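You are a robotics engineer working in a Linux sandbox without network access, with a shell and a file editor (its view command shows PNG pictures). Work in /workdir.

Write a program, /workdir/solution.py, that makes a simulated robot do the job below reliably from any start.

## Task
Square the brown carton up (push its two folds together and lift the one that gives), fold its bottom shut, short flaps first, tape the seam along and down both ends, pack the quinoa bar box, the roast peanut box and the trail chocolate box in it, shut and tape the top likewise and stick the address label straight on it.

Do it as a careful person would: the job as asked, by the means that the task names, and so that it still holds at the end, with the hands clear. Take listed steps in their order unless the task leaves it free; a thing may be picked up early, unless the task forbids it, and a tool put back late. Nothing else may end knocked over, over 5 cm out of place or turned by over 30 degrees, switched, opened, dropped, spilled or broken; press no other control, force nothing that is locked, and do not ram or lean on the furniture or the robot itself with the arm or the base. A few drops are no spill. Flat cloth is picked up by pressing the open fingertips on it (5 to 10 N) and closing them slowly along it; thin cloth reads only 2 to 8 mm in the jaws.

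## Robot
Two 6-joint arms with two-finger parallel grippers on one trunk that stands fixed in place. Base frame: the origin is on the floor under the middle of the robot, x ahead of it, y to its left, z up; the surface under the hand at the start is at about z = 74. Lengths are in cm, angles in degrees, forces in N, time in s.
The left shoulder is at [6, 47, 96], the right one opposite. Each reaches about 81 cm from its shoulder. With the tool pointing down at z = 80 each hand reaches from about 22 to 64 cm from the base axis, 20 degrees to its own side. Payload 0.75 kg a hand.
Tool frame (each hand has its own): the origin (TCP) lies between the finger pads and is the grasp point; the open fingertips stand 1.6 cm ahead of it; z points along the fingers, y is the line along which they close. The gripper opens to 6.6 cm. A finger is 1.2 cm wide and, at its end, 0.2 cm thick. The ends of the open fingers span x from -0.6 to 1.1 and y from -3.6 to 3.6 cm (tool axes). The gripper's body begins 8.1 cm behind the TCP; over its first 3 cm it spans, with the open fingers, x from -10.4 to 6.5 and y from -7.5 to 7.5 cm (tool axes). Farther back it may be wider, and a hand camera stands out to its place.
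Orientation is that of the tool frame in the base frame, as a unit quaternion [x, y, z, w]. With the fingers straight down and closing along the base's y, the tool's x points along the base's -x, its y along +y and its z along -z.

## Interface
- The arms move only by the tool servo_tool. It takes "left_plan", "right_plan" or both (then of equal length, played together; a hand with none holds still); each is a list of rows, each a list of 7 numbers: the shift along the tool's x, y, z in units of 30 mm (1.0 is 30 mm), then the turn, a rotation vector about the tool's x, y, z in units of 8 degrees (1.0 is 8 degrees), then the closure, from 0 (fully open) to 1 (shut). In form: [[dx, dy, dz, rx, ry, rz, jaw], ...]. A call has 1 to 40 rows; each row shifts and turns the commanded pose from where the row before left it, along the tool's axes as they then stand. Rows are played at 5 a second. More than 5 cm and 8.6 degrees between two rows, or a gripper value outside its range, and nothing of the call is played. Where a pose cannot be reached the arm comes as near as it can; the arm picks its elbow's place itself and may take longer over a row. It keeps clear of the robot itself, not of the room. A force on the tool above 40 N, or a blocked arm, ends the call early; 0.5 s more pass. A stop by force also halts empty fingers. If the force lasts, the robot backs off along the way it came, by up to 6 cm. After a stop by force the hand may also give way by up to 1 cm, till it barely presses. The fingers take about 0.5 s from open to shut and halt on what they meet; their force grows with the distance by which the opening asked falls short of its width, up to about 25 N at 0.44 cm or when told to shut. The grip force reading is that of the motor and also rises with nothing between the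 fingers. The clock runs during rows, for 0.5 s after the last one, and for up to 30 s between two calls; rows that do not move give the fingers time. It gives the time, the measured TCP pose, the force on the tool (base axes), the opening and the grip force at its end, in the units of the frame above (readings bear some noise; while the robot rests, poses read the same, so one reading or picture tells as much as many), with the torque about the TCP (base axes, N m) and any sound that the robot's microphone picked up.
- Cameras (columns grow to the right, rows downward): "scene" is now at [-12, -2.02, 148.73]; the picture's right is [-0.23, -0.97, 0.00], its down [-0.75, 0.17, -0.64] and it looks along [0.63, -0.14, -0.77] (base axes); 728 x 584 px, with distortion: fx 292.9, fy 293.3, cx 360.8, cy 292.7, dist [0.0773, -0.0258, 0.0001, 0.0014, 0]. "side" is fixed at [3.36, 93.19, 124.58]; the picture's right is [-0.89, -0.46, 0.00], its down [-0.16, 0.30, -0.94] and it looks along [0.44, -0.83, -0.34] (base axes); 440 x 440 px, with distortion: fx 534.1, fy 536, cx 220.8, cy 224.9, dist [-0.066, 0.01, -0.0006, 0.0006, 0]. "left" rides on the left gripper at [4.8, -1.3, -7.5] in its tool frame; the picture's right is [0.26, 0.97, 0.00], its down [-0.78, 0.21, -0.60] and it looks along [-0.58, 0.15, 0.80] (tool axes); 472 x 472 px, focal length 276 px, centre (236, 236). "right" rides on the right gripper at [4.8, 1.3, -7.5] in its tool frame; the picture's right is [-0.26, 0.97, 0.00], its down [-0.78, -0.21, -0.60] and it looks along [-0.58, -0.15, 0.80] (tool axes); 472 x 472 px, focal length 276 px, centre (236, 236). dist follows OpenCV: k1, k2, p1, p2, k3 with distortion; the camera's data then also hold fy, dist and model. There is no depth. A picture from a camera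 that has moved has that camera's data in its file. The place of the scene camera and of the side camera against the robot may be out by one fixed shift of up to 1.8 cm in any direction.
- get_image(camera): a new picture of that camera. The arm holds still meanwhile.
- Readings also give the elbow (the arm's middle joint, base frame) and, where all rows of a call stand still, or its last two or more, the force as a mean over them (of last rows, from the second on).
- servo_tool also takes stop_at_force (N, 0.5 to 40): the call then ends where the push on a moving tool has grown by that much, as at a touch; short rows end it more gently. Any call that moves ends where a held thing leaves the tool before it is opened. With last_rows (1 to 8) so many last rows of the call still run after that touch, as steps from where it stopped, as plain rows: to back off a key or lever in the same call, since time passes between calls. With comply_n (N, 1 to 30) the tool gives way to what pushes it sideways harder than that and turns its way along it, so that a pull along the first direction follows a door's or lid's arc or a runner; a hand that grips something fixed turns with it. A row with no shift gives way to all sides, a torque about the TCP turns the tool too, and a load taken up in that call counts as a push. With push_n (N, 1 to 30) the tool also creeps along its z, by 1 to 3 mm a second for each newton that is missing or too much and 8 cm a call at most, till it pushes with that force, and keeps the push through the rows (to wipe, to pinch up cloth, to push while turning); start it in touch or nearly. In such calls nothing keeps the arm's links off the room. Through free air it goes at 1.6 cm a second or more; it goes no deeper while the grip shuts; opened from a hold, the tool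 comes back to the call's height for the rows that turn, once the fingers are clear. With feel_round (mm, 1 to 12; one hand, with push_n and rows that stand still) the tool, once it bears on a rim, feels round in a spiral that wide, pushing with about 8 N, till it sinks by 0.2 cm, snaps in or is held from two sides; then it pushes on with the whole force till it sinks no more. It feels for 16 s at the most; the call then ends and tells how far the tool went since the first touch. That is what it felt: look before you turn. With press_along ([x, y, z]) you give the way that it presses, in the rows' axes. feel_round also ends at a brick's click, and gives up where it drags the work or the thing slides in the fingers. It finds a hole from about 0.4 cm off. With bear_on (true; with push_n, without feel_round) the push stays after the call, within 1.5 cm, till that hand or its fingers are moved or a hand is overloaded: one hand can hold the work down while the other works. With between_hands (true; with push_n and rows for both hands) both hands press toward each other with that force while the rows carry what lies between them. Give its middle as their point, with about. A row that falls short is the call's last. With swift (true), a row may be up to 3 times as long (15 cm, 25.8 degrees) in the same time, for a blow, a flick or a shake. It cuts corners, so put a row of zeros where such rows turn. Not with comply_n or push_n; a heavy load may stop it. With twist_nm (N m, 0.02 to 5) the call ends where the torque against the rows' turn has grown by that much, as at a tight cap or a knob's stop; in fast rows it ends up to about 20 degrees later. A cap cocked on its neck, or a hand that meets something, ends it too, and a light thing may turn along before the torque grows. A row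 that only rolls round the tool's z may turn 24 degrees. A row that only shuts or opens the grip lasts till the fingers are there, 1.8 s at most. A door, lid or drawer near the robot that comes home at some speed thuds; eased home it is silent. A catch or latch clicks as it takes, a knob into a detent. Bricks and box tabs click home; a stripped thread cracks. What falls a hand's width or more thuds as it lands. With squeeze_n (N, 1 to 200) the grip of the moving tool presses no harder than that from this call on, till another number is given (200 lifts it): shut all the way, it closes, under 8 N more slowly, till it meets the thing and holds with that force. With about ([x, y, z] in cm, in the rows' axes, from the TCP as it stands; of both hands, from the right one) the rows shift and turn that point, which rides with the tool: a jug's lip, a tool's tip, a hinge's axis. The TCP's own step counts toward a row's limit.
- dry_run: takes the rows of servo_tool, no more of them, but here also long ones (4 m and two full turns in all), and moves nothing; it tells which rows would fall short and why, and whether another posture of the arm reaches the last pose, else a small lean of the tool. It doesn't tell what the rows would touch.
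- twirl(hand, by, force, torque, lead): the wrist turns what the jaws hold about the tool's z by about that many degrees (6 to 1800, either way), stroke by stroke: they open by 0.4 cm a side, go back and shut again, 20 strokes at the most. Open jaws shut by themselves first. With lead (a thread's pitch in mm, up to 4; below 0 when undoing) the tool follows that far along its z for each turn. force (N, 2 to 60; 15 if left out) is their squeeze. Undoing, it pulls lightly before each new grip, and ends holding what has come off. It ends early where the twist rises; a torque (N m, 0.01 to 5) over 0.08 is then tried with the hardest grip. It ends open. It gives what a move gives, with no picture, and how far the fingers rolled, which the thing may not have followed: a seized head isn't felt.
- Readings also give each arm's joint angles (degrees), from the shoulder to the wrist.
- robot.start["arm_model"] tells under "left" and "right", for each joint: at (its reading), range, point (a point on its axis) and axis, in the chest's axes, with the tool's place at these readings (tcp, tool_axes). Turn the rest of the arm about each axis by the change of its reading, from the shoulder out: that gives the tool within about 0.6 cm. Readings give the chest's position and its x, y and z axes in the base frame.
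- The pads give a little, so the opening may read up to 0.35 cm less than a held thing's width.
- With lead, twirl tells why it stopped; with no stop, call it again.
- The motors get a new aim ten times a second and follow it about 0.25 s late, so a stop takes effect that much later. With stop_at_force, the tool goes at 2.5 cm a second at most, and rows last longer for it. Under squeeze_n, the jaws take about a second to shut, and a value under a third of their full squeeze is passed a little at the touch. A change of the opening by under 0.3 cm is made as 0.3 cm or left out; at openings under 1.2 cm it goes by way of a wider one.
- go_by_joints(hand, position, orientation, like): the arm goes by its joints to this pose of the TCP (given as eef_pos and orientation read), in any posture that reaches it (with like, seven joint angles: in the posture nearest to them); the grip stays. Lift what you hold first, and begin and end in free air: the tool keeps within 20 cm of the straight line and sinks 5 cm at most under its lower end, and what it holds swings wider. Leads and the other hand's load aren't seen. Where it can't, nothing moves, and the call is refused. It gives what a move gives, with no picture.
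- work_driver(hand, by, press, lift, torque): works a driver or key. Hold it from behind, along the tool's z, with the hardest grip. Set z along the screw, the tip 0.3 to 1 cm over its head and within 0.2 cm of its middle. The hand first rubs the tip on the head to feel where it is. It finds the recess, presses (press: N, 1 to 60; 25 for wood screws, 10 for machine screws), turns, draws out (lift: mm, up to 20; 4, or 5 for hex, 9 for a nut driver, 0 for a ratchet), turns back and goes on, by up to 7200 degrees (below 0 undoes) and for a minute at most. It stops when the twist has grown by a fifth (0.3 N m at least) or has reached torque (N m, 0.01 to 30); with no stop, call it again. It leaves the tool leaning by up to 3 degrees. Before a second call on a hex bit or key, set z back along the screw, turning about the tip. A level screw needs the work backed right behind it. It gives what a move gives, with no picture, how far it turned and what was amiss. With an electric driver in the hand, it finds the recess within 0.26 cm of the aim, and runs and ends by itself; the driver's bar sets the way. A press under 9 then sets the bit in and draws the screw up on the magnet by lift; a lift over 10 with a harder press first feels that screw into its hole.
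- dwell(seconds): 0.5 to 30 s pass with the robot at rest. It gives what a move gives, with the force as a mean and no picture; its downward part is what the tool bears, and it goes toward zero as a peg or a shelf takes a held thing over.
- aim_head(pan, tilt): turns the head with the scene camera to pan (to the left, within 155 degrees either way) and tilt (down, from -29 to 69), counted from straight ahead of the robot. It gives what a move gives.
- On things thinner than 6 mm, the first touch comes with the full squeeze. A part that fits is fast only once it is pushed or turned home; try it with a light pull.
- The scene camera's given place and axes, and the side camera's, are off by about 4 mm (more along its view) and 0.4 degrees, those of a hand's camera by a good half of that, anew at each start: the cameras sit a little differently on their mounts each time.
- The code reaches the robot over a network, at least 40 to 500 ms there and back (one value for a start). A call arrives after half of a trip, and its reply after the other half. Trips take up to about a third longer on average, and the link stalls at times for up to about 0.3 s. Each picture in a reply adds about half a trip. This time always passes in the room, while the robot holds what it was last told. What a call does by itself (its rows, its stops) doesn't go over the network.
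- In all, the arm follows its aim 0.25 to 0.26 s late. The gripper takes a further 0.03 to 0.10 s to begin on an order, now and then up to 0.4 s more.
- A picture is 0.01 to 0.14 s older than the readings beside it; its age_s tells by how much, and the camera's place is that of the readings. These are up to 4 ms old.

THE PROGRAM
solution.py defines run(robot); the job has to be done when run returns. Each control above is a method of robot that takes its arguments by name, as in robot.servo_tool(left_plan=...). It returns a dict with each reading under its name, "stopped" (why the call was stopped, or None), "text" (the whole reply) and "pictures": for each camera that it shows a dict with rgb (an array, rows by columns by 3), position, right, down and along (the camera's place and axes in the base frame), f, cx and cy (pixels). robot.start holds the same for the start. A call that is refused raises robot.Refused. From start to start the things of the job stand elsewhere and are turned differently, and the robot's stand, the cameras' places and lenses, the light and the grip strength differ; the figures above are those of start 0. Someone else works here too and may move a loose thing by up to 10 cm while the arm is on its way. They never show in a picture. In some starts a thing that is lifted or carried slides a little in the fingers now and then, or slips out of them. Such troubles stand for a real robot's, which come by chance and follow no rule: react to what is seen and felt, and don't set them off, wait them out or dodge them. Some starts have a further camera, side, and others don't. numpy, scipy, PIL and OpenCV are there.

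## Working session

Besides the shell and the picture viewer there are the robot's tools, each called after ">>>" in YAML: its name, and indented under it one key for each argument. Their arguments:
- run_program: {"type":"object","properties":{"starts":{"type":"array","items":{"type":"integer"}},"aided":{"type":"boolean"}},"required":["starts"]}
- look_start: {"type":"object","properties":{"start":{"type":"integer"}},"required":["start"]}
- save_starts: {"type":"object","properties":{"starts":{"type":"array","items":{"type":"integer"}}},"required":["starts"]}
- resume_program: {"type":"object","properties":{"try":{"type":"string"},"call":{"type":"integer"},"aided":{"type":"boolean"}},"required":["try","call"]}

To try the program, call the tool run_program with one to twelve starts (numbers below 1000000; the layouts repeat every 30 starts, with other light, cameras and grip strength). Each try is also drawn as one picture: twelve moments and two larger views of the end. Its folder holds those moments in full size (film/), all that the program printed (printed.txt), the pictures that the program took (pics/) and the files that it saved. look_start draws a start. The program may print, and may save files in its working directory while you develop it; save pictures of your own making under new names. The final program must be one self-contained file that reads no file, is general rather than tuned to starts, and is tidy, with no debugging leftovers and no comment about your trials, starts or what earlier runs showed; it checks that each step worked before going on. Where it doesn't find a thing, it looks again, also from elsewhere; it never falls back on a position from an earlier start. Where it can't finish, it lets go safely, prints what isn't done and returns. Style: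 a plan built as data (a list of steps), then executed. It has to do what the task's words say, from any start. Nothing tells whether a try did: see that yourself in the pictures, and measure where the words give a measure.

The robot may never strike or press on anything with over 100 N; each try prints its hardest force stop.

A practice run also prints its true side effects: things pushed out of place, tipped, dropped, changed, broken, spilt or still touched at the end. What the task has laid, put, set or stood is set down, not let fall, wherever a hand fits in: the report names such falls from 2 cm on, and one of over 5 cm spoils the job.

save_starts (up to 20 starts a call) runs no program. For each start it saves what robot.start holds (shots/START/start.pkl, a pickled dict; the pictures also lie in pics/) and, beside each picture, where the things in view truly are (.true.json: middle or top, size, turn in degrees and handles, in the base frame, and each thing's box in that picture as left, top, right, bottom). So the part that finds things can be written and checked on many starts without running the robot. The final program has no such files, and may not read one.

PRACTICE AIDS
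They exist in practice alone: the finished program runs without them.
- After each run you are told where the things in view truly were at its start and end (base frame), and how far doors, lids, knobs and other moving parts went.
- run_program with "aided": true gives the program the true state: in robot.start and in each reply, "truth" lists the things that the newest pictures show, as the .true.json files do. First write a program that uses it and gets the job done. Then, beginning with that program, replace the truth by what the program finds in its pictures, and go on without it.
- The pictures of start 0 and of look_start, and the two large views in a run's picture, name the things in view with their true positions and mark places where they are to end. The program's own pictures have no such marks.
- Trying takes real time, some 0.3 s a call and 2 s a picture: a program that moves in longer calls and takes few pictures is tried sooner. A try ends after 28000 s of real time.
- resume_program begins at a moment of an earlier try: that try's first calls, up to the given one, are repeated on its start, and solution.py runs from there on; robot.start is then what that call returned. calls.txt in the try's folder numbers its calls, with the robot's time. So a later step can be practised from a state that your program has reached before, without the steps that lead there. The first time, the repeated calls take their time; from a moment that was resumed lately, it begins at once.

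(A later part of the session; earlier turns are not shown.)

>>> run_program:
  starts: [633,408,319,310,73,618,612,660,661,662,663,664]
  aided: true

```text
start 633: the program ran to its end; ended at 1542 s after 538 calls; force stops 0; side effects: none; picture: runs/120_start633/film.png
truly, at the start (base frame, cm): brown carton middle [51.4, -16.3, 74.2], turned -88.0 degrees; quinoa bar box middle [41.2, 2.2, 75.9], turned -38.0 degrees; brown carton inside top [46.9, -16.4, 81.8], turned -88.0 degrees; roast peanut box middle [41.7, 12.8, 76.0], turned -13.0 degrees; trail chocolate box middle [53.0, 5.4, 75.5], turned -83.0 degrees; address label middle [62.7, 4.5, 81.5], turned -84.0 degrees; brown carton front bottom flap middle [42.5, -16.5, 74.2], turned to 0.0 degrees (shut 90.0, open 0.0); brown carton left bottom flap middle [42.8, -13.0, 74.8], turned to 0.0 degrees (shut 90.0, open 0.0); brown carton back bottom flap middle [43.0, -31.5, 75.1], turned to 0.0 degrees (shut 90.0, open 0.0); brown carton left wall middle [51.3, -12.8, 74.8], turned to 2.0 degrees (shut 90.0, open 0.0); brown carton right bottom flap middle [43.5, -35.0, 74.4], turned to -0.0 degrees (shut 90.0, open 0.0); brown carton back wall middle [51.9, -31.2, 75.1], turned to 178.0 degrees (shut 90.0, open 0.0); brown carton left top flap middle [59.8, -12.5, 74.8], turned to 0.0 degrees (shut 90.0, open 0.0); brown carton front top flap middle [60.3, -16.0, 74.2], turned to 0.0 degrees (shut 90.0, open 0.0); brown carton back top flap middle [60.7, -31.0, 75.1], turned to 0.0 degrees (shut 90.0, open 0.0); label feeder middle [65.3, 4.8, 77.7], turned -84.0 degrees
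truly, at the end (base frame, cm): brown carton middle [47.2, -6.3, 79.2], turned -43.0 degrees; quinoa bar box middle [39.8, -14.4, 76.6], turned -44.0 degrees; brown carton inside top [42.0, -11.9, 74.8], turned -43.0 degrees; roast peanut box middle [44.1, -10.1, 76.5], turned -40.0 degrees; trail chocolate box middle [41.5, -13.1, 80.1], turned -133.0 degrees; address label middle [44.1, -9.9, 84.5], turned -132.0 degrees; red tape gun middle [52.3, -49.4, 76.9], turned 17.0 degrees
truly, parts that move: brown carton front bottom flap turns from 90 (shut) to 0 (open) degrees: 0 at the start, -18.5 to 90.4 on the way, 90 at the end; brown carton left bottom flap turns from 90 (shut) to 0 (open) degrees: 0 at the start, 0 to 151.4 on the way, 89.7 at the end; brown carton back bottom flap turns from 90 (shut) to 0 (open) degrees: 0 at the start, -18.2 to 90.4 on the way, 90 at the end; brown carton left wall turns from 90 (shut) to 0 (open) degrees: 2 at the start, 2 to 135 on the way, 87.5 at the end; brown carton right bottom flap turns from 90 (shut) to 0 (open) degrees: -0 at the start, -0 to 151.2 on the way, 89.7 at the end; brown carton back wall turns from 90 (shut) to 0 (open) degrees: 178 at the start, 45 to 178 on the way, 92.5 at the end; brown carton left top flap turns from 90 (shut) to 0 (open) degrees: 0 at the start, 0 to 150.6 on the way, 91.1 at the end; brown carton front top flap turns from 90 (shut) to 0 (open) degrees: 0 at the start, -55.4 to 90.4 on the way, 90.3 at the end
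end at call 538 26 stick_label

start 408: the program ran to its end; ended at 1603 s after 545 calls; force stops 0; side effects: none; picture: runs/120_start408/film.png
truly, at the start (base frame, cm): brown carton middle [46.2, -19.2, 74.2], turned -94.0 degrees; quinoa bar box middle [34.8, -1.3, 75.9], turned -4.0 degrees; brown carton inside top [41.7, -18.8, 81.8], turned -94.0 degrees; roast peanut box middle [38.5, 5.7, 76.0], turned 1.0 degrees; trail chocolate box middle [49.2, 2.1, 75.5], turned -84.0 degrees; address label middle [57.3, 0.7, 81.5], turned -93.0 degrees; brown carton back bottom flap middle [36.3, -33.5, 75.1], turned to 0.0 degrees (shut 90.0, open 0.0); brown carton right bottom flap middle [36.4, -37.0, 74.4], turned to -0.0 degrees (shut 90.0, open 0.0); brown carton back wall middle [45.1, -34.1, 75.1], turned to 178.0 degrees (shut 90.0, open 0.0); brown carton left bottom flap middle [37.9, -15.1, 74.8], turned to 0.0 degrees (shut 90.0, open 0.0); label feeder middle [59.9, 0.5, 77.7], turned -93.0 degrees; brown carton front bottom flap middle [37.3, -18.5, 74.2], turned to 0.0 degrees (shut 90.0, open 0.0); brown carton right wall middle [44.9, -37.6, 74.4], turned to 2.0 degrees (shut 90.0, open 0.0); brown carton left wall middle [46.4, -15.7, 74.8], turned to 2.0 degrees (shut 90.0, open 0.0); brown carton back top flap middle [54.0, -34.7, 75.1], turned to 0.0 degrees (shut 90.0, open 0.0); brown carton right top flap middle [53.3, -38.2, 74.4], turned to -0.0 degrees (shut 90.0, open 0.0)
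truly, at the end (base frame, cm): quinoa bar box middle [34.8, -17.2, 76.6], turned -44.0 degrees; brown carton inside top [36.7, -14.7, 74.8], turned -45.0 degrees; roast peanut box middle [38.7, -13.4, 76.5], turned -44.0 degrees; trail chocolate box middle [35.9, -16.2, 80.1], turned -134.0 degrees; address label middle [39.3, -12.4, 84.5], turned -134.0 degrees; red tape gun middle [48.7, -59.2, 76.9], turned 22.0 degrees
truly, parts that move: brown carton back bottom flap turns from 90 (shut) to 0 (open) degrees: 0 at the start, -19.5 to 90.4 on the way, 90 at the end; brown carton right bottom flap turns from 90 (shut) to 0 (open) degrees: -0 at the start, -0.1 to 152.4 on the way, 89.7 at the end; brown carton back wall turns from 90 (shut) to 0 (open) degrees: 178 at the start, 45 to 178 on the way, 91.8 at the end; brown carton left bottom flap turns from 90 (shut) to 0 (open) degrees: 0 at the start, 0 to 151.6 on the way, 89.7 at the end; brown carton front bottom flap turns from 90 (shut) to 0 (open) degrees: 0 at the start, -16.1 to 90.5 on the way, 90 at the end; brown carton right wall turns from 90 (shut) to 0 (open) degrees: 2 at the start, 2 to 135 on the way, 88.2 at the end; brown carton left wall turns from 90 (shut) to 0 (open) degrees: 2 at the start, 2 to 135 on the way, 88.2 at the end; brown carton back top flap turns from 90 (shut) to 0 (open) degrees: 0 at the start, -69.1 to 90.4 on the way, 90.3 at the end
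end at call 545 26 stick_label

start 319: the program ran to its end; ended at 1722 s after 596 calls; force stops 0; side effects: none; picture: runs/120_start319/film.png
truly, at the start (base frame, cm): brown carton middle [43.3, -31.0, 74.2], turned -91.0 degrees; quinoa bar box middle [35.0, -13.4, 75.9], turned 7.0 degrees; brown carton inside top [38.9, -30.9, 81.8], turned -91.0 degrees; roast peanut box middle [36.0, -2.2, 76.0], turned -18.0 degrees; trail chocolate box middle [46.5, -10.0, 75.5], turned -94.0 degrees; address label middle [57.6, -8.5, 81.5], turned -70.0 degrees; brown carton front bottom flap middle [34.4, -30.8, 74.2], turned to 0.0 degrees (shut 90.0, open 0.0); brown carton left bottom flap middle [34.9, -27.3, 74.8], turned to 0.0 degrees (shut 90.0, open 0.0); brown carton back bottom flap middle [34.1, -45.8, 75.1], turned to 0.0 degrees (shut 90.0, open 0.0); brown carton left wall middle [43.4, -27.5, 74.8], turned to 2.0 degrees (shut 90.0, open 0.0); brown carton right bottom flap middle [34.4, -49.3, 74.4], turned to -0.0 degrees (shut 90.0, open 0.0); brown carton back wall middle [43.0, -46.0, 75.1], turned to 178.0 degrees (shut 90.0, open 0.0); brown carton left top flap middle [51.9, -27.7, 74.8], turned to 0.0 degrees (shut 90.0, open 0.0); brown carton front top flap middle [52.2, -31.2, 74.2], turned to 0.0 degrees (shut 90.0, open 0.0); brown carton back top flap middle [51.9, -46.2, 75.1], turned to 0.0 degrees (shut 90.0, open 0.0); label feeder middle [60.1, -7.6, 77.7], turned -70.0 degrees
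truly, at the end (base frame, cm): brown carton middle [38.8, -9.1, 79.2], turned -34.0 degrees; quinoa bar box middle [32.8, -18.5, 76.6], turned -34.0 degrees; roast peanut box middle [36.4, -13.1, 76.7], turned -32.0 degrees; trail chocolate box middle [34.0, -16.8, 80.1], turned -124.0 degrees; address label middle [36.5, -13.2, 84.5], turned -123.0 degrees; red tape gun middle [57.5, -71.9, 76.9], turned 3.0 degrees
truly, parts that move: brown carton front bottom flap turns from 90 (shut) to 0 (open) degrees: 0 at the start, -18.2 to 90.4 on the way, 90 at the end; brown carton left bottom flap turns from 90 (shut) to 0 (open) degrees: 0 at the start, 0 to 151.6 on the way, 89.7 at the end; brown carton back bottom flap turns from 90 (shut) to 0 (open) degrees: 0 at the start, -17.9 to 90.4 on the way, 90 at the end; brown carton left wall turns from 90 (shut) to 0 (open) degrees: 2 at the start, 2 to 135 on the way, 87.5 at the end; brown carton right bottom flap turns from 90 (shut) to 0 (open) degrees: -0 at the start, -0 to 151.4 on the way, 89.7 at the end; brown carton back wall turns from 90 (shut) to 0 (open) degrees: 178 at the start, 45 to 178 on the way, 92.5 at the end; brown carton left top flap turns from 90 (shut) to 0 (open) degrees: 0 at the start, 0 to 151.8 on the way, 92.1 at the end; brown carton front top flap turns from 90 (shut) to 0 (open) degrees: 0 at the start, -54.8 to 90.4 on the way, 90.3 at the end
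#364 18 pack TROUBLE the move was stopped: stopped in row 4 (left hand): the held thing left the tool; the commanded pose is now the measured one
#371 18 pack TROUBLE the left arm cannot reach that far
#378 18 pack TROUBLE the left arm cannot reach that far
end at call 596 26 stick_label

start 310: the program ran to its end; ended at 1603 s after 567 calls; force stops 0; side effects: none; picture: runs/120_start310/film.png
truly, at the start (base frame, cm): quinoa bar box middle [40.7, 2.6, 75.9], turned -1.0 degrees; brown carton inside top [49.0, -16.2, 81.8], turned -101.0 degrees; roast peanut box middle [41.8, 12.8, 76.0], turned -19.0 degrees; trail chocolate box middle [52.5, 4.0, 75.5], turned -67.0 degrees; address label middle [63.2, 4.7, 81.5], turned -74.0 degrees; brown carton left bottom flap middle [45.7, -12.0, 74.8], turned to 0.0 degrees (shut 90.0, open 0.0); brown carton front bottom flap middle [44.6, -15.3, 74.2], turned to 0.0 degrees (shut 90.0, open 0.0); brown carton back bottom flap middle [41.8, -30.1, 75.1], turned to 0.0 degrees (shut 90.0, open 0.0); brown carton right bottom flap middle [41.5, -33.6, 74.4], turned to -0.0 degrees (shut 90.0, open 0.0); brown carton left wall middle [54.0, -13.6, 74.8], turned to 2.0 degrees (shut 90.0, open 0.0); brown carton back wall middle [50.5, -31.7, 75.1], turned to 178.0 degrees (shut 90.0, open 0.0); brown carton right wall middle [49.9, -35.2, 74.4], turned to 2.0 degrees (shut 90.0, open 0.0); brown carton left top flap middle [62.4, -15.2, 74.8], turned to 0.0 degrees (shut 90.0, open 0.0); brown carton front top flap middle [62.1, -18.7, 74.2], turned to 0.0 degrees (shut 90.0, open 0.0)
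truly, at the end (base frame, cm): quinoa bar box middle [40.4, -14.8, 76.6], turned -45.0 degrees; brown carton inside top [42.1, -11.8, 74.8], turned -42.0 degrees; roast peanut box middle [44.0, -10.1, 76.7], turned -41.0 degrees; trail chocolate box middle [41.7, -13.3, 80.2], turned -132.0 degrees; address label middle [44.8, -9.3, 84.5], turned -132.0 degrees; red tape gun middle [62.7, -59.9, 76.9], turned 4.0 degrees
truly, parts that move: brown carton left bottom flap turns from 90 (shut) to 0 (open) degrees: 0 at the start, 0 to 151.5 on the way, 89.7 at the end; brown carton front bottom flap turns from 90 (shut) to 0 (open) degrees: 0 at the start, -18.2 to 90.4 on the way, 90 at the end; brown carton back bottom flap turns from 90 (shut) to 0 (open) degrees: 0 at the start, -17.4 to 90.4 on the way, 90 at the end; brown carton right bottom flap turns from 90 (shut) to 0 (open) degrees: -0 at the start, -0 to 150.8 on the way, 89.7 at the end; brown carton left wall turns from 90 (shut) to 0 (open) degrees: 2 at the start, 2 to 135 on the way, 87.4 at the end; brown carton back wall turns from 90 (shut) to 0 (open) degrees: 178 at the start, 45 to 178 on the way, 92.6 at the end; brown carton right wall turns from 90 (shut) to 0 (open) degrees: 2 at the start, 2 to 135 on the way, 87.4 at the end; brown carton left top flap turns from 90 (shut) to 0 (open) degrees: 0 at the start, 0 to 151.5 on the way, 91.5 at the end
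end at call 567 26 stick_label

start 73: the program ran to its end; ended at 1816 s after 582 calls; force stops 0; side effects: none; picture: runs/120_start73/film.png
truly, at the start (base frame, cm): quinoa bar box middle [42.0, -6.9, 75.9], turned -5.0 degrees; brown carton inside top [47.3, -31.1, 81.8], turned -115.0 degrees; roast peanut box middle [40.8, 2.9, 76.0], turned 5.0 degrees; trail chocolate box middle [52.7, -3.8, 75.5], turned -94.0 degrees; address label middle [60.9, -5.0, 81.5], turned -89.0 degrees; brown carton back bottom flap middle [36.9, -42.8, 75.1], turned to 0.0 degrees (shut 90.0, open 0.0); brown carton right bottom flap middle [35.8, -46.2, 74.4], turned to -0.0 degrees (shut 90.0, open 0.0); brown carton front bottom flap middle [43.3, -29.2, 74.2], turned to 0.0 degrees (shut 90.0, open 0.0); brown carton left bottom flap middle [45.2, -26.2, 74.8], turned to 0.0 degrees (shut 90.0, open 0.0); brown carton back wall middle [45.0, -46.6, 75.1], turned to 178.0 degrees (shut 90.0, open 0.0); brown carton left wall middle [52.8, -29.8, 74.8], turned to 2.0 degrees (shut 90.0, open 0.0); brown carton back top flap middle [53.0, -50.4, 75.1], turned to 0.0 degrees (shut 90.0, open 0.0); brown carton front top flap middle [59.4, -36.8, 74.2], turned to 0.0 degrees (shut 90.0, open 0.0); brown carton left top flap middle [60.5, -33.5, 74.8], turned to 0.0 degrees (shut 90.0, open 0.0)
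truly, at the end (base frame, cm): quinoa bar box middle [39.9, -14.5, 76.6], turned -42.0 degrees; brown carton inside top [42.0, -12.0, 74.8], turned -41.0 degrees; roast peanut box middle [43.9, -10.0, 76.5], turned -40.0 degrees; trail chocolate box middle [41.9, -13.1, 80.1], turned -132.0 degrees; address label middle [44.6, -9.4, 84.5], turned -129.0 degrees
truly, parts that move: brown carton back bottom flap turns from 90 (shut) to 0 (open) degrees: 0 at the start, -20.1 to 90.4 on the way, 90 at the end; brown carton right bottom flap turns from 90 (shut) to 0 (open) degrees: -0 at the start, -0 to 150.6 on the way, 89.7 at the end; brown carton front bottom flap turns from 90 (shut) to 0 (open) degrees: 0 at the start, -21 to 90.4 on the way, 90 at the end; brown carton left bottom flap turns from 90 (shut) to 0 (open) degrees: 0 at the start, 0 to 151.6 on the way, 89.7 at the end; brown carton back wall turns from 90 (shut) to 0 (open) degrees: 178 at the start, 45 to 178 on the way, 92.2 at the end; brown carton left wall turns from 90 (shut) to 0 (open) degrees: 2 at the start, 2 to 135 on the way, 87.8 at the end; brown carton back top flap turns from 90 (shut) to 0 (open) degrees: 0 at the start, -69.7 to 90.4 on the way, 90.2 at the end; brown carton front top flap turns from 90 (shut) to 0 (open) degrees: 0 at the start, -55.8 to 90.4 on the way, 90.3 at the end
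#60 3 set_aside TROUBLE the move was stopped: stopped in row 1 (left hand): the held thing left the tool; the commanded pose is now the measured one
end at call 582 26 stick_label

start 618: the program ran to its end; ended at 1583 s after 543 calls; force stops 0; side effects: none; picture: runs/120_start618/film.png
truly, at the start (base frame, cm): brown carton middle [46.2, -19.1, 74.2], turned -94.0 degrees; quinoa bar box middle [34.8, -1.3, 75.9], turned -4.0 degrees; brown carton inside top [41.7, -18.8, 81.8], turned -94.0 degrees; roast peanut box middle [38.5, 5.7, 76.0], turned 1.0 degrees; trail chocolate box middle [49.2, 2.1, 75.5], turned -84.0 degrees; address label middle [57.3, 0.7, 81.5], turned -93.0 degrees; brown carton front bottom flap middle [37.3, -18.5, 74.2], turned to 0.0 degrees (shut 90.0, open 0.0); brown carton left bottom flap middle [38.0, -15.0, 74.8], turned to 0.0 degrees (shut 90.0, open 0.0); brown carton back bottom flap middle [36.3, -33.5, 75.1], turned to 0.0 degrees (shut 90.0, open 0.0); brown carton left wall middle [46.4, -15.6, 74.8], turned to 2.0 degrees (shut 90.0, open 0.0); brown carton back wall middle [45.1, -34.1, 75.1], turned to 178.0 degrees (shut 90.0, open 0.0); brown carton right bottom flap middle [36.4, -37.0, 74.4], turned to -0.0 degrees (shut 90.0, open 0.0); label feeder middle [59.9, 0.6, 77.7], turned -93.0 degrees; brown carton left top flap middle [54.9, -16.2, 74.8], turned to 0.0 degrees (shut 90.0, open 0.0); brown carton front top flap middle [55.0, -19.8, 74.2], turned to 0.0 degrees (shut 90.0, open 0.0); brown carton back top flap middle [54.0, -34.7, 75.1], turned to 0.0 degrees (shut 90.0, open 0.0)
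truly, at the end (base frame, cm): brown carton middle [42.3, -9.3, 79.2], turned -45.0 degrees; quinoa bar box middle [35.1, -17.6, 76.6], turned -45.0 degrees; brown carton inside top [36.9, -14.7, 74.8], turned -45.0 degrees; roast peanut box middle [38.8, -13.3, 76.5], turned -45.0 degrees; trail chocolate box middle [36.1, -16.5, 80.1], turned -134.0 degrees; address label middle [39.4, -12.4, 84.5], turned -134.0 degrees; red tape gun middle [49.1, -59.1, 76.9], turned 21.0 degrees
truly, parts that move: brown carton front bottom flap turns from 90 (shut) to 0 (open) degrees: 0 at the start, -17.6 to 90.5 on the way, 90 at the end; brown carton left bottom flap turns from 90 (shut) to 0 (open) degrees: 0 at the start, 0 to 151.9 on the way, 89.7 at the end; brown carton back bottom flap turns from 90 (shut) to 0 (open) degrees: 0 at the start, -17.7 to 90.4 on the way, 90 at the end; brown carton left wall turns from 90 (shut) to 0 (open) degrees: 2 at the start, 2 to 135 on the way, 88.2 at the end; brown carton back wall turns from 90 (shut) to 0 (open) degrees: 178 at the start, 45 to 178 on the way, 91.8 at the end; brown carton right bottom flap turns from 90 (shut) to 0 (open) degrees: -0 at the start, -0 to 152.3 on the way, 89.7 at the end; brown carton left top flap turns from 90 (shut) to 0 (open) degrees: 0 at the start, 0 to 152 on the way, 92 at the end; brown carton front top flap turns from 90 (shut) to 0 (open) degrees: 0 at the start, -55 to 90.4 on the way, 90.4 at the end
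end at call 543 26 stick_label

start 612: the program ran to its end; ended at 1527 s after 546 calls; force stops 0; side effects: none; picture: runs/120_start612/film.png
truly, at the start (base frame, cm): brown carton middle [46.9, -16.9, 74.2], turned -71.0 degrees; quinoa bar box middle [42.8, 3.5, 75.9], turned 1.0 degrees; brown carton inside top [42.7, -18.3, 81.8], turned -71.0 degrees; roast peanut box middle [41.4, 11.0, 76.0], turned 5.0 degrees; trail chocolate box middle [54.2, 5.3, 75.5], turned -76.0 degrees; address label middle [64.1, 6.0, 81.5], turned -82.0 degrees; brown carton left bottom flap middle [37.8, -16.3, 74.8], turned to 0.0 degrees (shut 90.0, open 0.0); brown carton front bottom flap middle [38.5, -19.7, 74.2], turned to 0.0 degrees (shut 90.0, open 0.0); brown carton back bottom flap middle [43.4, -33.9, 75.1], turned to 0.0 degrees (shut 90.0, open 0.0); brown carton left wall middle [45.8, -13.5, 74.8], turned to 2.0 degrees (shut 90.0, open 0.0); brown carton right bottom flap middle [44.9, -37.1, 74.4], turned to -0.0 degrees (shut 90.0, open 0.0); brown carton back wall middle [51.8, -31.1, 75.1], turned to 178.0 degrees (shut 90.0, open 0.0); brown carton right wall middle [52.9, -34.4, 74.4], turned to 2.0 degrees (shut 90.0, open 0.0); brown carton left top flap middle [53.9, -10.8, 74.8], turned to 0.0 degrees (shut 90.0, open 0.0); brown carton front top flap middle [55.4, -14.0, 74.2], turned to 0.0 degrees (shut 90.0, open 0.0); brown carton back top flap middle [60.2, -28.2, 75.1], turned to 0.0 degrees (shut 90.0, open 0.0)
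truly, at the end (base frame, cm): quinoa bar box middle [39.5, -14.6, 76.6], turned -43.0 degrees; brown carton inside top [41.8, -12.2, 74.8], turned -43.0 degrees; roast peanut box middle [43.8, -10.2, 76.5], turned -41.0 degrees; trail chocolate box middle [41.7, -13.3, 80.1], turned -133.0 degrees; address label middle [43.8, -9.9, 84.5], turned -132.0 degrees; red tape gun middle [63.1, -60.4, 76.9], turned 4.0 degrees
truly, parts that move: brown carton left bottom flap turns from 90 (shut) to 0 (open) degrees: 0 at the start, 0 to 151.5 on the way, 89.7 at the end; brown carton front bottom flap turns from 90 (shut) to 0 (open) degrees: 0 at the start, -20.6 to 90.4 on the way, 90 at the end; brown carton back bottom flap turns from 90 (shut) to 0 (open) degrees: 0 at the start, -20.1 to 90.4 on the way, 90 at the end; brown carton left wall turns from 90 (shut) to 0 (open) degrees: 2 at the start, 2 to 135 on the way, 87.5 at the end; brown carton right bottom flap turns from 90 (shut) to 0 (open) degrees: -0 at the start, -0 to 150.7 on the way, 89.7 at the end; brown carton back wall turns from 90 (shut) to 0 (open) degrees: 178 at the start, 45 to 178 on the way, 92.5 at the end; brown carton right wall turns from 90 (shut) to 0 (open) degrees: 2 at the start, 2 to 135 on the way, 87.5 at the end; brown carton left top flap turns from 90 (shut) to 0 (open) degrees: 0 at the start, 0 to 150.4 on the way, 91 at the end
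end at call 546 26 stick_label

start 660: the program ran to its end; ended at 840 s after 309 calls; force stops 0; side effects: none; picture: runs/120_start660/film.png
truly, at the start (base frame, cm): brown carton middle [43.7, -30.6, 74.2], turned -99.0 degrees; quinoa bar box middle [35.8, -8.7, 75.9], turned -24.0 degrees; brown carton inside top [39.3, -29.9, 81.8], turned -99.0 degrees; roast peanut box middle [36.1, 1.1, 76.0], turned 1.0 degrees; trail chocolate box middle [47.6, -3.7, 75.5], turned -84.0 degrees; address label middle [59.8, -2.3, 81.5], turned -124.0 degrees; brown carton back bottom flap middle [32.7, -44.0, 75.1], turned to 0.0 degrees (shut 90.0, open 0.0); brown carton back wall middle [41.4, -45.4, 75.1], turned to 178.0 degrees (shut 90.0, open 0.0); brown carton right bottom flap middle [32.5, -47.5, 74.4], turned to -0.0 degrees (shut 90.0, open 0.0); brown carton front bottom flap middle [35.0, -29.2, 74.2], turned to 0.0 degrees (shut 90.0, open 0.0); brown carton left bottom flap middle [35.9, -25.8, 74.8], turned to 0.0 degrees (shut 90.0, open 0.0); brown carton back top flap middle [50.2, -46.7, 75.1], turned to 0.0 degrees (shut 90.0, open 0.0); brown carton left wall middle [44.3, -27.1, 74.8], turned to 2.0 degrees (shut 90.0, open 0.0); brown carton front top flap middle [52.5, -31.9, 74.2], turned to 0.0 degrees (shut 90.0, open 0.0); brown carton left top flap middle [52.7, -28.4, 74.8], turned to 0.0 degrees (shut 90.0, open 0.0); red tape gun middle [52.6, -70.8, 76.9], turned -12.0 degrees
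truly, at the end (base frame, cm): brown carton middle [41.7, -7.5, 86.6], turned 141.0 degrees; quinoa bar box middle [41.7, 20.6, 75.9], turned -90.0 degrees; brown carton inside top [36.8, -13.4, 91.1], turned 141.0 degrees; roast peanut box middle [32.1, 21.3, 76.0], turned -89.0 degrees; trail chocolate box middle [51.4, 20.8, 75.5], turned -90.0 degrees; address label middle [59.8, -2.3, 81.5], turned -124.0 degrees; red tape gun middle [56.8, -49.5, 76.7], turned 126.0 degrees
truly, parts that move: brown carton back bottom flap turns from 90 (shut) to 0 (open) degrees: 0 at the start, -22.3 to 90.4 on the way, 53.3 at the end; brown carton back wall turns from 90 (shut) to 0 (open) degrees: 178 at the start, 45 to 178 on the way, 91.5 at the end; brown carton right bottom flap turns from 90 (shut) to 0 (open) degrees: -0 at the start, -0 to 151.3 on the way, 91.5 at the end; brown carton front bottom flap turns from 90 (shut) to 0 (open) degrees: 0 at the start, -20.4 to 90.4 on the way, 53.3 at the end; brown carton left bottom flap turns from 90 (shut) to 0 (open) degrees: 0 at the start, 0 to 151.7 on the way, 91.9 at the end; brown carton back top flap turns from 90 (shut) to 0 (open) degrees: 0 at the start, 0 to 3 on the way, 1.2 at the end; brown carton left wall turns from 90 (shut) to 0 (open) degrees: 2 at the start, 2 to 135 on the way, 88.5 at the end; brown carton front top flap turns from 90 (shut) to 0 (open) degrees: 0 at the start, -1.6 to 2.6 on the way, 0.4 at the end
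#234 13 check_tape TROUBLE the move was stopped: stopped in row 9 (right hand): the held thing left the tool; the commanded pose is now the measured one
#257 13 check_tape TROUBLE the tape gun was not found
#280 13 check_tape TROUBLE the tape gun was not found
#303 13 check_tape TROUBLE the tape gun was not found
GAVE UP tape the bottom the tape gun was not found
end at call 309 13 check_tape

start 661: the program ran to its end; ended at 1916 s after 616 calls; force stops 0; side effects: none; picture: runs/120_start661/film.png
truly, at the start (base frame, cm): quinoa bar box middle [40.4, -8.8, 75.9], turned -3.0 degrees; brown carton inside top [46.5, -31.1, 81.8], turned -96.0 degrees; roast peanut box middle [41.1, 1.8, 76.0], turned 18.0 degrees; trail chocolate box middle [50.7, -6.0, 75.5], turned -93.0 degrees; address label middle [60.7, -4.8, 81.5], turned -82.0 degrees; brown carton front bottom flap middle [42.1, -30.6, 74.2], turned to 0.0 degrees (shut 90.0, open 0.0); brown carton left bottom flap middle [42.8, -27.1, 74.8], turned to 0.0 degrees (shut 90.0, open 0.0); brown carton back bottom flap middle [40.5, -45.5, 75.1], turned to 0.0 degrees (shut 90.0, open 0.0); brown carton left wall middle [51.3, -28.1, 74.8], turned to 2.0 degrees (shut 90.0, open 0.0); brown carton right bottom flap middle [40.5, -49.0, 74.4], turned to -0.0 degrees (shut 90.0, open 0.0); brown carton back wall middle [49.3, -46.4, 75.1], turned to 178.0 degrees (shut 90.0, open 0.0); brown carton right wall middle [48.9, -50.0, 74.4], turned to 2.0 degrees (shut 90.0, open 0.0); brown carton left top flap middle [59.7, -29.0, 74.8], turned to 0.0 degrees (shut 90.0, open 0.0); brown carton front top flap middle [59.7, -32.5, 74.2], turned to 0.0 degrees (shut 90.0, open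 0.0); brown carton back top flap middle [58.1, -47.4, 75.1], turned to 0.0 degrees (shut 90.0, open 0.0); brown carton right top flap middle [57.4, -50.8, 74.4], turned to -0.0 degrees (shut 90.0, open 0.0)
truly, at the end (base frame, cm): quinoa bar box middle [39.8, -15.1, 76.6], turned -43.0 degrees; brown carton inside top [42.1, -12.7, 74.8], turned -43.0 degrees; roast peanut box middle [44.2, -10.8, 76.7], turned -41.0 degrees; trail chocolate box middle [41.7, -14.1, 80.2], turned -133.0 degrees; address label middle [43.9, -10.2, 84.5], turned -133.0 degrees; red tape gun middle [59.5, -69.8, 76.9], turned 15.0 degrees
truly, parts that move: brown carton front bottom flap turns from 90 (shut) to 0 (open) degrees: 0 at the start, -20.3 to 90.4 on the way, 90 at the end; brown carton left bottom flap turns from 90 (shut) to 0 (open) degrees: 0 at the start, 0 to 151.4 on the way, 89.7 at the end; brown carton back bottom flap turns from 90 (shut) to 0 (open) degrees: 0 at the start, -20.7 to 90.4 on the way, 90 at the end; brown carton left wall turns from 90 (shut) to 0 (open) degrees: 2 at the start, 2 to 135 on the way, 87.9 at the end; brown carton right bottom flap turns from 90 (shut) to 0 (open) degrees: -0 at the start, -0 to 151.4 on the way, 89.7 at the end; brown carton back wall turns from 90 (shut) to 0 (open) degrees: 178 at the start, 45 to 178 on the way, 92.1 at the end; brown carton right wall turns from 90 (shut) to 0 (open) degrees: 2 at the start, 2 to 135 on the way, 87.9 at the end; brown carton left top flap turns from 90 (shut) to 0 (open) degrees: 0 at the start, 0 to 151.3 on the way, 91.8 at the end
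#59 3 set_aside TROUBLE the move was stopped: stopped in row 4 (left hand): the held thing left the tool; the commanded pose is now the measured one
#354 16 pack TROUBLE the quinoa bar box lies too close by the carton
end at call 616 26 stick_label

start 662: the program ran to its end; ended at 1650 s after 572 calls; force stops 0; side effects: none; picture: runs/120_start662/film.png
truly, at the start (base frame, cm): brown carton middle [52.3, -24.0, 74.2], turned -74.0 degrees; quinoa bar box middle [42.3, 0.3, 75.9], turned 27.0 degrees; brown carton inside top [48.0, -25.2, 81.8], turned -74.0 degrees; roast peanut box middle [42.6, 10.7, 76.0], turned -6.0 degrees; trail chocolate box middle [53.1, 4.8, 75.5], turned -102.0 degrees; address label middle [63.0, 5.8, 81.5], turned -72.0 degrees; brown carton left bottom flap middle [43.2, -22.9, 74.8], turned to 0.0 degrees (shut 90.0, open 0.0); brown carton front bottom flap middle [43.8, -26.4, 74.2], turned to 0.0 degrees (shut 90.0, open 0.0); brown carton back bottom flap middle [47.8, -40.8, 75.1], turned to 0.0 degrees (shut 90.0, open 0.0); brown carton left wall middle [51.4, -20.6, 74.8], turned to 2.0 degrees (shut 90.0, open 0.0); brown carton right bottom flap middle [49.1, -44.1, 74.4], turned to -0.0 degrees (shut 90.0, open 0.0); brown carton back wall middle [56.3, -38.5, 75.1], turned to 178.0 degrees (shut 90.0, open 0.0); label feeder middle [65.4, 6.6, 77.7], turned -72.0 degrees; brown carton right wall middle [57.3, -41.9, 74.4], turned to 2.0 degrees (shut 90.0, open 0.0); brown carton left top flap middle [59.6, -18.4, 74.8], turned to 0.0 degrees (shut 90.0, open 0.0); brown carton front top flap middle [60.9, -21.6, 74.2], turned to 0.0 degrees (shut 90.0, open 0.0)
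truly, at the end (base frame, cm): quinoa bar box middle [39.8, -14.1, 76.6], turned -42.0 degrees; brown carton inside top [41.9, -11.9, 74.8], turned -42.0 degrees; roast peanut box middle [43.7, -10.0, 76.7], turned -40.0 degrees; trail chocolate box middle [40.8, -13.3, 80.1], turned -131.0 degrees; address label middle [43.6, -9.8, 84.5], turned -131.0 degrees
truly, parts that move: brown carton left bottom flap turns from 90 (shut) to 0 (open) degrees: 0 at the start, 0 to 151.7 on the way, 89.7 at the end; brown carton front bottom flap turns from 90 (shut) to 0 (open) degrees: 0 at the start, -18.3 to 90.5 on the way, 90 at the end; brown carton back bottom flap turns from 90 (shut) to 0 (open) degrees: 0 at the start, -17.8 to 90.5 on the way, 90 at the end; brown carton left wall turns from 90 (shut) to 0 (open) degrees: 2 at the start, 2 to 135 on the way, 88.8 at the end; brown carton right bottom flap turns from 90 (shut) to 0 (open) degrees: -0 at the start, -0 to 151.2 on the way, 89.7 at the end; brown carton back wall turns from 90 (shut) to 0 (open) degrees: 178 at the start, 45 to 178 on the way, 91.2 at the end; brown carton right wall turns from 90 (shut) to 0 (open) degrees: 2 at the start, 2 to 135 on the way, 88.8 at the end; brown carton left top flap turns from 90 (shut) to 0 (open) degrees: 0 at the start, 0 to 151.6 on the way, 91.9 at the end
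#331 16 pack TROUBLE the move was stopped: stopped in row 6 (left hand): the held thing left the tool; the commanded pose is now the measured one
end at call 572 26 stick_label

start 663: the program ran to its end; ended at 1514 s after 533 calls; force stops 0; side effects: none; picture: runs/120_start663/film.png
truly, at the start (base frame, cm): brown carton middle [51.4, -16.3, 74.2], turned -88.0 degrees; quinoa bar box middle [41.2, 2.2, 75.9], turned -38.0 degrees; brown carton inside top [46.9, -16.4, 81.8], turned -88.0 degrees; roast peanut box middle [41.7, 12.8, 76.0], turned -13.0 degrees; trail chocolate box middle [53.0, 5.4, 75.5], turned -83.0 degrees; address label middle [62.7, 4.5, 81.5], turned -84.0 degrees; brown carton left bottom flap middle [42.8, -13.0, 74.8], turned to 0.0 degrees (shut 90.0, open 0.0); brown carton front bottom flap middle [42.5, -16.5, 74.2], turned to 0.0 degrees (shut 90.0, open 0.0); brown carton left wall middle [51.3, -12.8, 74.8], turned to 2.0 degrees (shut 90.0, open 0.0); brown carton back bottom flap middle [43.0, -31.5, 75.1], turned to 0.0 degrees (shut 90.0, open 0.0)
truly, at the end (base frame, cm): quinoa bar box middle [39.6, -14.5, 76.6], turned -42.0 degrees; brown carton inside top [42.0, -12.0, 74.8], turned -43.0 degrees; roast peanut box middle [43.9, -10.0, 76.5], turned -42.0 degrees; trail chocolate box middle [41.7, -12.8, 80.1], turned -133.0 degrees; address label middle [44.3, -9.7, 84.5], turned -131.0 degrees; red tape gun middle [52.0, -49.4, 76.9], turned 16.0 degrees
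truly, parts that move: brown carton left bottom flap turns from 90 (shut) to 0 (open) degrees: 0 at the start, 0 to 151.6 on the way, 89.7 at the end; brown carton front bottom flap turns from 90 (shut) to 0 (open) degrees: 0 at the start, -20.9 to 90.4 on the way, 90 at the end; brown carton left wall turns from 90 (shut) to 0 (open) degrees: 2 at the start, 2 to 135 on the way, 88 at the end; brown carton back bottom flap turns from 90 (shut) to 0 (open) degrees: 0 at the start, -21.3 to 90.4 on the way, 90 at the end; brown carton back wall turns from 90 (shut) to 0 (open) degrees: 178 at the start, 45 to 178 on the way, 92 at the end; brown carton back top flap turns from 90 (shut) to 0 (open) degrees: 0 at the start, -70.7 to 90.4 on the way, 90.3 at the end; brown carton front top flap turns from 90 (shut) to 0 (open) degrees: 0 at the start, -56.3 to 90.5 on the way, 90.4 at the end; brown carton left top flap turns from 90 (shut) to 0 (open) degrees: 0 at the start, 0 to 151 on the way, 92.6 at the end
end at call 533 26 stick_label

start 664: the program ran to its end; ended at 1650 s after 546 calls; force stops 0; side effects: roast peanut box was let fall 2 cm into its place; picture: runs/120_start664/film.png
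truly, at the start (base frame, cm): brown carton middle [46.1, -16.0, 74.2], turned -96.0 degrees; quinoa bar box middle [41.3, 0.7, 75.9], turned 9.0 degrees; brown carton inside top [41.7, -15.6, 81.8], turned -96.0 degrees; roast peanut box middle [42.8, 10.5, 76.0], turned 8.0 degrees; trail chocolate box middle [53.1, 8.0, 75.5], turned -100.0 degrees; address label middle [62.7, 5.5, 81.5], turned -95.0 degrees; brown carton front bottom flap middle [37.3, -15.2, 74.2], turned to 0.0 degrees (shut 90.0, open 0.0); brown carton left bottom flap middle [38.0, -11.7, 74.8], turned to 0.0 degrees (shut 90.0, open 0.0); brown carton back bottom flap middle [35.8, -30.1, 75.1], turned to 0.0 degrees (shut 90.0, open 0.0); brown carton left wall middle [46.5, -12.6, 74.8], turned to 2.0 degrees (shut 90.0, open 0.0); brown carton back wall middle [44.6, -31.0, 75.1], turned to 178.0 degrees (shut 90.0, open 0.0); label feeder middle [65.3, 5.2, 77.7], turned -95.0 degrees; brown carton left top flap middle [54.9, -13.4, 74.8], turned to 0.0 degrees (shut 90.0, open 0.0); brown carton front top flap middle [54.9, -16.9, 74.2], turned to 0.0 degrees (shut 90.0, open 0.0); brown carton back top flap middle [53.4, -31.9, 75.1], turned to 0.0 degrees (shut 90.0, open 0.0)
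truly, at the end (base frame, cm): brown carton middle [47.5, -6.1, 79.2], turned -42.0 degrees; quinoa bar box middle [40.7, -14.5, 76.6], turned -44.0 degrees; brown carton inside top [42.4, -11.9, 74.8], turned -42.0 degrees; roast peanut box middle [44.3, -9.9, 76.5], turned -40.0 degrees; trail chocolate box middle [41.3, -13.5, 80.1], turned -132.0 degrees; address label middle [44.5, -9.7, 84.5], turned -131.0 degrees; red tape gun middle [63.5, -57.5, 76.9], turned 6.0 degrees
truly, parts that move: brown carton front bottom flap turns from 90 (shut) to 0 (open) degrees: 0 at the start, -20.1 to 90.5 on the way, 90 at the end; brown carton left bottom flap turns from 90 (shut) to 0 (open) degrees: 0 at the start, 0 to 151.5 on the way, 89.7 at the end; brown carton back bottom flap turns from 90 (shut) to 0 (open) degrees: 0 at the start, -20.3 to 90.4 on the way, 90 at the end; brown carton left wall turns from 90 (shut) to 0 (open) degrees: 2 at the start, 2 to 135 on the way, 88.5 at the end; brown carton back wall turns from 90 (shut) to 0 (open) degrees: 178 at the start, 45 to 178 on the way, 91.5 at the end; brown carton left top flap turns from 90 (shut) to 0 (open) degrees: 0 at the start, 0 to 151.9 on the way, 92 at the end; brown carton front top flap turns from 90 (shut) to 0 (open) degrees: 0 at the start, -55.5 to 90.4 on the way, 90.4 at the end; brown carton back top flap turns from 90 (shut) to 0 (open) degrees: 0 at the start, -69.9 to 90.4 on the way, 90.3 at the end
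end at call 546 26 stick_label
```

```bash
cd /workdir; ls runs/120_start660 | tail -48 | tr '\n' ' '; grep -n TROUBLE runs/120_start660/notes.txt runs/120_start319/notes.txt | cut -c1-420; sed -n 1,200p src/40_see.py
```

```text
167s.png 182s.png 190s.png 218s.png 219s.png 222s.png 223s.png 225r.png 233s.png 235strouble.png 241s.png 242s.png 243s.png 245l.png 247l.png 249l.png 252r.png 254r.png 256r.png 258strouble.png 264s.png 265s.png 266s.png 268l.png 270l.png 272l.png 275r.png 277r.png 279r.png 281strouble.png 287s.png 288s.png 289s.png 291l.png 293l.png 295l.png 298r.png 300r.png 302r.png 304strouble.png calls.txt film film.png log.pkl notes.txt pics printed.txt solution.py runs/120_start660/notes.txt:43:#234 TROUBLE the move was stopped: stopped in row 9 (right hand): the held thing left the tool; the commanded pose is now the measured one [('new', 'r = old(*a, **k)'), ('go', 'self.body.go(self.arm, *[self.roll(*spot) for spot in spots]'), ('go', 'self.move({arm: path}, **options)')] L lag[0. 0. 0.] F[-2. -0.  6.] R lag[0. 0. 0.] F[-1. -0.  0.]
runs/120_start660/notes.txt:45:#257 TROUBLE the tape gun was not found [('carry_out', 'action(job, *arguments)'), ('lay_gun_ready', '(gun, side), home = self.find_gun(), self.home'), ('find_gun', 'self.things["gun"], side = self.seek("tape gun", fit, self.c')] L lag[-0.   0.1  0. ] F[-0. -1.  1.] R lag[ 0.4  0.4 -0. ] F[-2.  2. -1.]
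runs/120_start660/notes.txt:47:#280 TROUBLE the tape gun was not found [('carry_out', 'action(job, *arguments)'), ('lay_gun_ready', '(gun, side), home = self.find_gun(), self.home'), ('find_gun', 'self.things["gun"], side = self.seek("tape gun", fit, self.c')] L lag[0.2 0.  0.1] F[0. 1. 2.] R lag[-0.   0.1 -0.1] F[-1.  1. -1.]
runs/120_start660/notes.txt:49:#303 TROUBLE the tape gun was not found [('carry_out', 'action(job, *arguments)'), ('lay_gun_ready', '(gun, side), home = self.find_gun(), self.home'), ('find_gun', 'self.things["gun"], side = self.seek("tape gun", fit, self.c')] L lag[ 0.1 -0.2  0.1] F[ 0. -0.  2.] R lag[-0.   0.2  0.1] F[-0.  1. -1.]
runs/120_start319/notes.txt:97:#364 TROUBLE the move was stopped: stopped in row 4 (left hand): the held thing left the tool; the commanded pose is now the measured one [('pack', 'self.take_box(name, (PITCH,))'), ('take_box', 'self.body.go(arm, backed(grip, 4, 0.0), step=1.2, free=False'), ('go', 'self.move({arm: path}, **options)')] L lag[0. 0. 0.] F[ 1. -1.  0.] R lag[0. 0. 0.] F[ 0. -1.  0.]
runs/120_start319/notes.txt:99:#371 TROUBLE the left arm cannot reach that far [('pack', 'if self.attempt and self.is_packed(name):'), ('is_packed', 'self.body.go(arm, *self.route(arm, over))'), ('go', 'self.move({arm: path}, **options)')] L lag[0. 0. 0.] F[ 2. -1.  0.] R lag[-0.  -0.3 -0.1] F[0. 0. 2.]
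runs/120_start319/notes.txt:101:#378 TROUBLE the left arm cannot reach that far [('pack', 'if self.attempt and self.is_packed(name):'), ('is_packed', 'self.body.go(arm, *self.route(arm, over))'), ('go', 'self.move({arm: path}, **options)')] L lag[0. 0. 0.] F[0. 0. 2.] R lag[ 0.3  0.2 -0.1] F[0. 1. 1.]


# ---------------------------------------------------------------- fitting models to pictures

def sample(image, pixels):
    if not pixels.size:
        return np.zeros(pixels.shape[:-1] + image.shape[2:])
    flat = pixels.reshape(-1, pixels.shape[-2], 2).astype(np.float32)
    return cv2.remap(image, flat, None, cv2.INTER_LINEAR).reshape(pixels.shape[:-1] + image.shape[2:])


def blur(image, sigma):
    return cv2.GaussianBlur(image.astype(np.float32), (0, 0), sigma)


def ramp(value, width):
    return np.clip(value / width + 0.5, 0, 1)


def climb(score, x, steps, halvings=3):
    """The nearest summit of a score, sought one coordinate at a time."""
    best = score(x)
    for scale in 0.5 ** np.arange(halvings + 1):
        for _ in range(8):
            before = best
            for step in np.diag(steps)[np.flatnonzero(steps)] * scale:
                for trial in (x + step, x - step):
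                    if (value := score(trial)) > best:
                        best, x = value, trial
                        break
            if best == before:
                break
    return best, x


def edge_field(rgb):
    """Each pixel's edge, as two harmonics of its direction; dense texture counts for little."""
    light = np.log(blur(rgb, 0.6) + 12)
    light = np.dstack([light.mean(2), 2 * (light[..., 0] - light[..., 1]), light[..., 1] - light[..., 2]])
    slope = cv2.Scharr(light, -1, 1, 0) + 1j * cv2.Scharr(light, -1, 0, 1)
    tensor = ((slope / 32) ** 2).sum(2) + 1e-12
    strength, direction = np.sqrt(abs(tensor)), tensor / abs(tensor)
    strength = strength / (blur(strength, 1.5) + 0.02)
    return np.dstack([part(strength * direction ** k) for k in (1, 2) for part in (np.real, np.imag)])


def visible_edges(view, panels):
    """Points on the edges of parallelograms that the view can see, and the harmonics of each point's edge.

    A panel that is seen edge-on counts for less, since its edges fall together.
    """
    sides = np.roll(panels, -1, 1) - panels
    shares = (np.arange(8) + 0.5)[:, None] / 8
    points = (panels[:, :, None] + sides[:, :, None] * shares).reshape(-1, 3)
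    steps = np.repeat(sides.reshape(-1, 3), len(shares), 0) / len(shares)
    to_local = np.linalg.inv(np.stack([sides[:, 0], sides[:, 1], unit(np.cross(sides[:, 0], sides[:, 1]))], 1))
    ends, eye = (points - panels[:, :1]) @ to_local, (view.origin - panels[:, :1]) @ to_local
    hits = ends + (eye - ends) * (ends[..., 2:] / (ends[..., 2:] - eye[..., 2:]))
    hidden = ((ends[..., 2] * np.sign(eye[..., 2]) < -0.45) & (abs(hits[..., :2] - 0.5) < 0.5).all(2)).any(0)
    seen = ~hidden & view.holds(points)
    facing = abs(eye[:, 0, 2]) / np.linalg.norm(view.origin - panels[:, 0], axis=1)
    points, steps = points[seen], (steps * np.repeat(np.interp(facing, [0, 0.2], [0.3, 1]), 4 * len(shares))[:, None])[seen]
    across = (view.project(points + steps / 2) - view.project(points - steps / 2)) @ [1j, -1]
    direction = (across / abs(across)) ** 2
    return points, np.stack([part(abs(across) * direction ** k) / 2 for k in (1, 2) for part in (np.real, np.imag)], 1)


def edge_score(view, field, panels, doubt):
    points, harmonics = visible_edges(view, panels)
    return (sample(field, view.project(points)) * harmonics).sum() - doubt * 2 * np.hypot(*harmonics.T[:2]).sum()


def fit_carton(view, guesses, radius, turns, front):
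    """The carton that best explains the view's edges, and the share of its edges seen.

    It is sought round some guesses, on a table whose front edge is given.
    """
    field = edge_field(view.rgb)
    coarse, fine = 2.5 * (blur(field, 2) - blur(field, 7)), 1.4 * (blur(field, 0.8) - blur(field, 5))
    shifts = np.array([(x, y, 0) for x, y in product(np.arange(-radius, radius + 1), repeat=2) if np.hypot(x, y) <= radius])

    def doubt(way):
        return np.interp(np.linalg.norm(way, axis=-1), [2.5, 6], [0, 24])

    leads = []
    for guess, angle in product(guesses, turns):
        guess = guess._replace(axes=turn(Z, angle) @ guess.axes).resting(guess.middle)
        points, harmonics = visible_edges(view, guess.panels())
        scores = (sample(coarse, view.project(points + shifts[:, None])) * harmonics).sum((1, 2)) - doubt(shifts)
        scores[abs(guess.middle[0] + shifts[:, 0] - front - 15) > 15] = 0
        leads.append((scores.max() - 0.3 * np.hypot(*harmonics.T[:2]).sum(), guess.resting(guess.middle + shifts[scores.argmax()])))

    def refine(lead):
        def carton(x):
            lean = wrap(yaw_of(lead.axes[2]) + 90 - x[3], 180) * lead.on_end
            return Carton(None, turn(Z, x[2]) @ lead.axes @ turn(Z, lean), x[3], x[4:]).resting(x)

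        def score(x, scale=fine):
            surprise = abs(x[3] - lead.wall) * (not lead.lying) + np.interp(abs(x[4:] - lead.flaps), [0, 20, 45], [0, 2.5, 20]).sum()
            return edge_score(view, scale, carton(x).panels(), 0.2) - surprise - 1e3 * (x[3] < 1)

        loose, sideways = (lead.flaps < 90) & lead.upper, (lead.flaps < 90) & lead.on_end
        steps = np.r_[0.4, 0.4, 2, 2, 6 * sideways]
        x = climb(partial(score, scale=coarse), np.r_[lead.middle[:2], 0, lead.wall, lead.flaps], steps, 0)[1]
        for _ in range(2):
            x = climb(score, x, steps / 2, 1)[1]
            x = max((x + angle * np.r_[lead.axes[:2, 0] * pivot * sin(1), 0, 1, np.zeros(8)]
                     for pivot in (-WIDE / 2, WIDE / 2) for angle in range(-14, 15)), key=score)
            for k in 4 + np.flatnonzero(loose):
                x = max((np.r_[x[:k], angle, x[k + 1:]] for angle in (x[k], *range(-72, 91, 3))), key=score)
        best, x = climb(score, x, np.r_[steps[:4] / 2, 2 * (loose | sideways)], 2)
        return best, carton(x)

    fits = [refine(lead) for _, lead in sorted(leads, key=lambda lead: -lead[0])[:max(3, radius // 4)]]
    best, found = max(fits, key=lambda fit: fit[0] - doubt([fit[1].middle - guess.middle for guess in guesses]).min())
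    return found, 0.2 / (1 - best / edge_score(view, fine, found.panels(), 0))


def colours(rgb):
    """Hue, saturation and brightness."""
    return cv2.split(cv2.cvtColor(blur(rgb, 0.5) / 255, cv2.COLOR_RGB2HSV))


def tinted(rgb, tint):
    """How surely each pixel has a tint, given as hue, spread of the hue and least saturation."""
    hue, saturation, brightness = colours(rgb)
    return ramp(tint[1] - abs(wrap(hue - tint[0])), 5) * ramp(saturation - tint[2], 0.1) * ramp(saturation * brightness - 0.11, 0.04)


def patches(view, mask, height, count=4):
    """Where the largest patches of a mask lie, if they are at a given height."""
    _, _, stats, centres = cv2.connectedComponentsWithStats(mask.astype(np.uint8))
    largest = [k for k in 1 + np.argsort(-stats[1:, 4])[:count] if stats[k, 4] > 25]
    return [view.on_plane(centres[k], height)[0] for k in largest]


def within(view, block):
    """Mask of the pixels that look into a block."""
    mask = np.zeros(view.rgb.shape[:2], np.uint8)
    return cv2.fillConvexPoly(mask, cv2.convexHull(view.project(block.corners()).astype(np.int32)), 1) > 0


def cover(view, sums, points):
    """The integral of an image over the outline of a convex body, in square cm; sums is the image summed along its rows."""
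    a = cv2.convexHull(view.project(points).astype(np.float32))[:, 0]
    b, top, height = np.roll(a, -1, 0), a[:, 1].min(), np.ptp(a[:, 1])
    rows = top + height * (np.arange(40) + 0.5) / 40
    shares = (rows[:, None] - a[:, 1]) / (b[:, 1] - a[:, 1] + 1e-9)
    columns, crossed = (a[:, 0] + shares * (b - a)[:, 0] - 0.5).clip(0, sums.shape[1] - 1), abs(shares - 0.5) <= 0.5
    left, right = np.where(crossed, columns, np.inf).min(1), np.where(crossed, columns, 0).max(1)
    pixel = (points.mean(0) - view.origin) @ view.axes[:, 2] / view.matrix[0, 0]
    return (sample(sums, np.c_[right, rows]) - sample(sums, np.c_[left, rows])).mean() * height * pixel ** 2


def best_fit(score, guesses, step=0.8):
    """The best block that can be had by sliding and turning one of the guesses, with its score."""
    def refine(guess):
        def moved(x):
            return guess._replace(middle=guess.middle + guess.axes @ at_height(x, 0), yaw=guess.yaw + x[2])

        best, x = climb(lambda x: score(moved(x)), np.zeros(3), step * vec(1, 1, 8), 4)
        return best, moved(x)

    return max(map(refine, sorted(guesses, key=score)[-8:]), key=lambda fit: fit[0], default=(0.0, None))


def find_corner(view):
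    """The table's near left corner, where its pale top ends."""
    xs, ys = np.arange(20, 62, 0.25), np.arange(-10, 50, 0.25)
    pale = sample(blur(view.rgb[..., 2], 0.8), view.project(np.stack(np.meshgrid(xs, ys, TABLE, indexing="ij"), -1)[:, :, 0]))
    front = np.median(np.gradient(pale, axis=0)[:90, :110], 1).argmax()
    return vec(xs[front], ys[100 + np.median(np.gradient(pale, axis=1)[front + 4:, 100:], 0).argmin()], TABLE)


def edge_length(view, spot):
    """Gives a function that tells how many cm of some panels' edges are seen, for things about as far away as a spot."""
    pixel, field = np.linalg.norm(spot - view.origin) / view.matrix[0, 0], edge_field(view.rgb)
    sigma = max(0.2 / pixel, 1)
    field = blur(field, sigma) - blur(field, 6 * sigma)
    return lambda panels: pixel * edge_score(view, field, panels, 0.1 / sigma)


def fit_box(view, name, region):
    """A small box, found by its colour within a region of the picture; None if it is not there."""
    size, tint = BOXES[name]
    colour, (_, saturation, brightness) = tinted(view.rgb, tint) * region, colours(view.rgb)
    glare = ramp(0.2 - saturation, 0.08) * ramp(brightness - 0.6, 0.1) * region
    spots = patches(view, colour > 0.5, TABLE + 2)
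    if not spots:
        return None
    sums, edges = np.cumsum(np.maximum(2 * colour, 1.3 * glare) - 1, 1), edge_length(view, spots[0])

    def lying(sides):
        guesses = [Block(at_height(spot + ahead * unit(spot - view.origin), TABLE + sides[2] / 2), yaw, sides)
                   for spot, ahead, yaw in product(spots, (0, 3, 6), range(0, 180, 20))]
        return best_fit(lambda box: cover(view, sums, box.corners()) + 2 * edges(box.panels()) - 5 * (sides[2] > size[2]), guesses)

    best, box = max((lying(size[way]) for way in ([0, 1, 2], [0, 2, 1], [1, 2, 0])), key=lambda fit: fit[0])
    return box if best > 25 and cover(view, np.cumsum(colour, 1), box.corners()) > 4 else None
```

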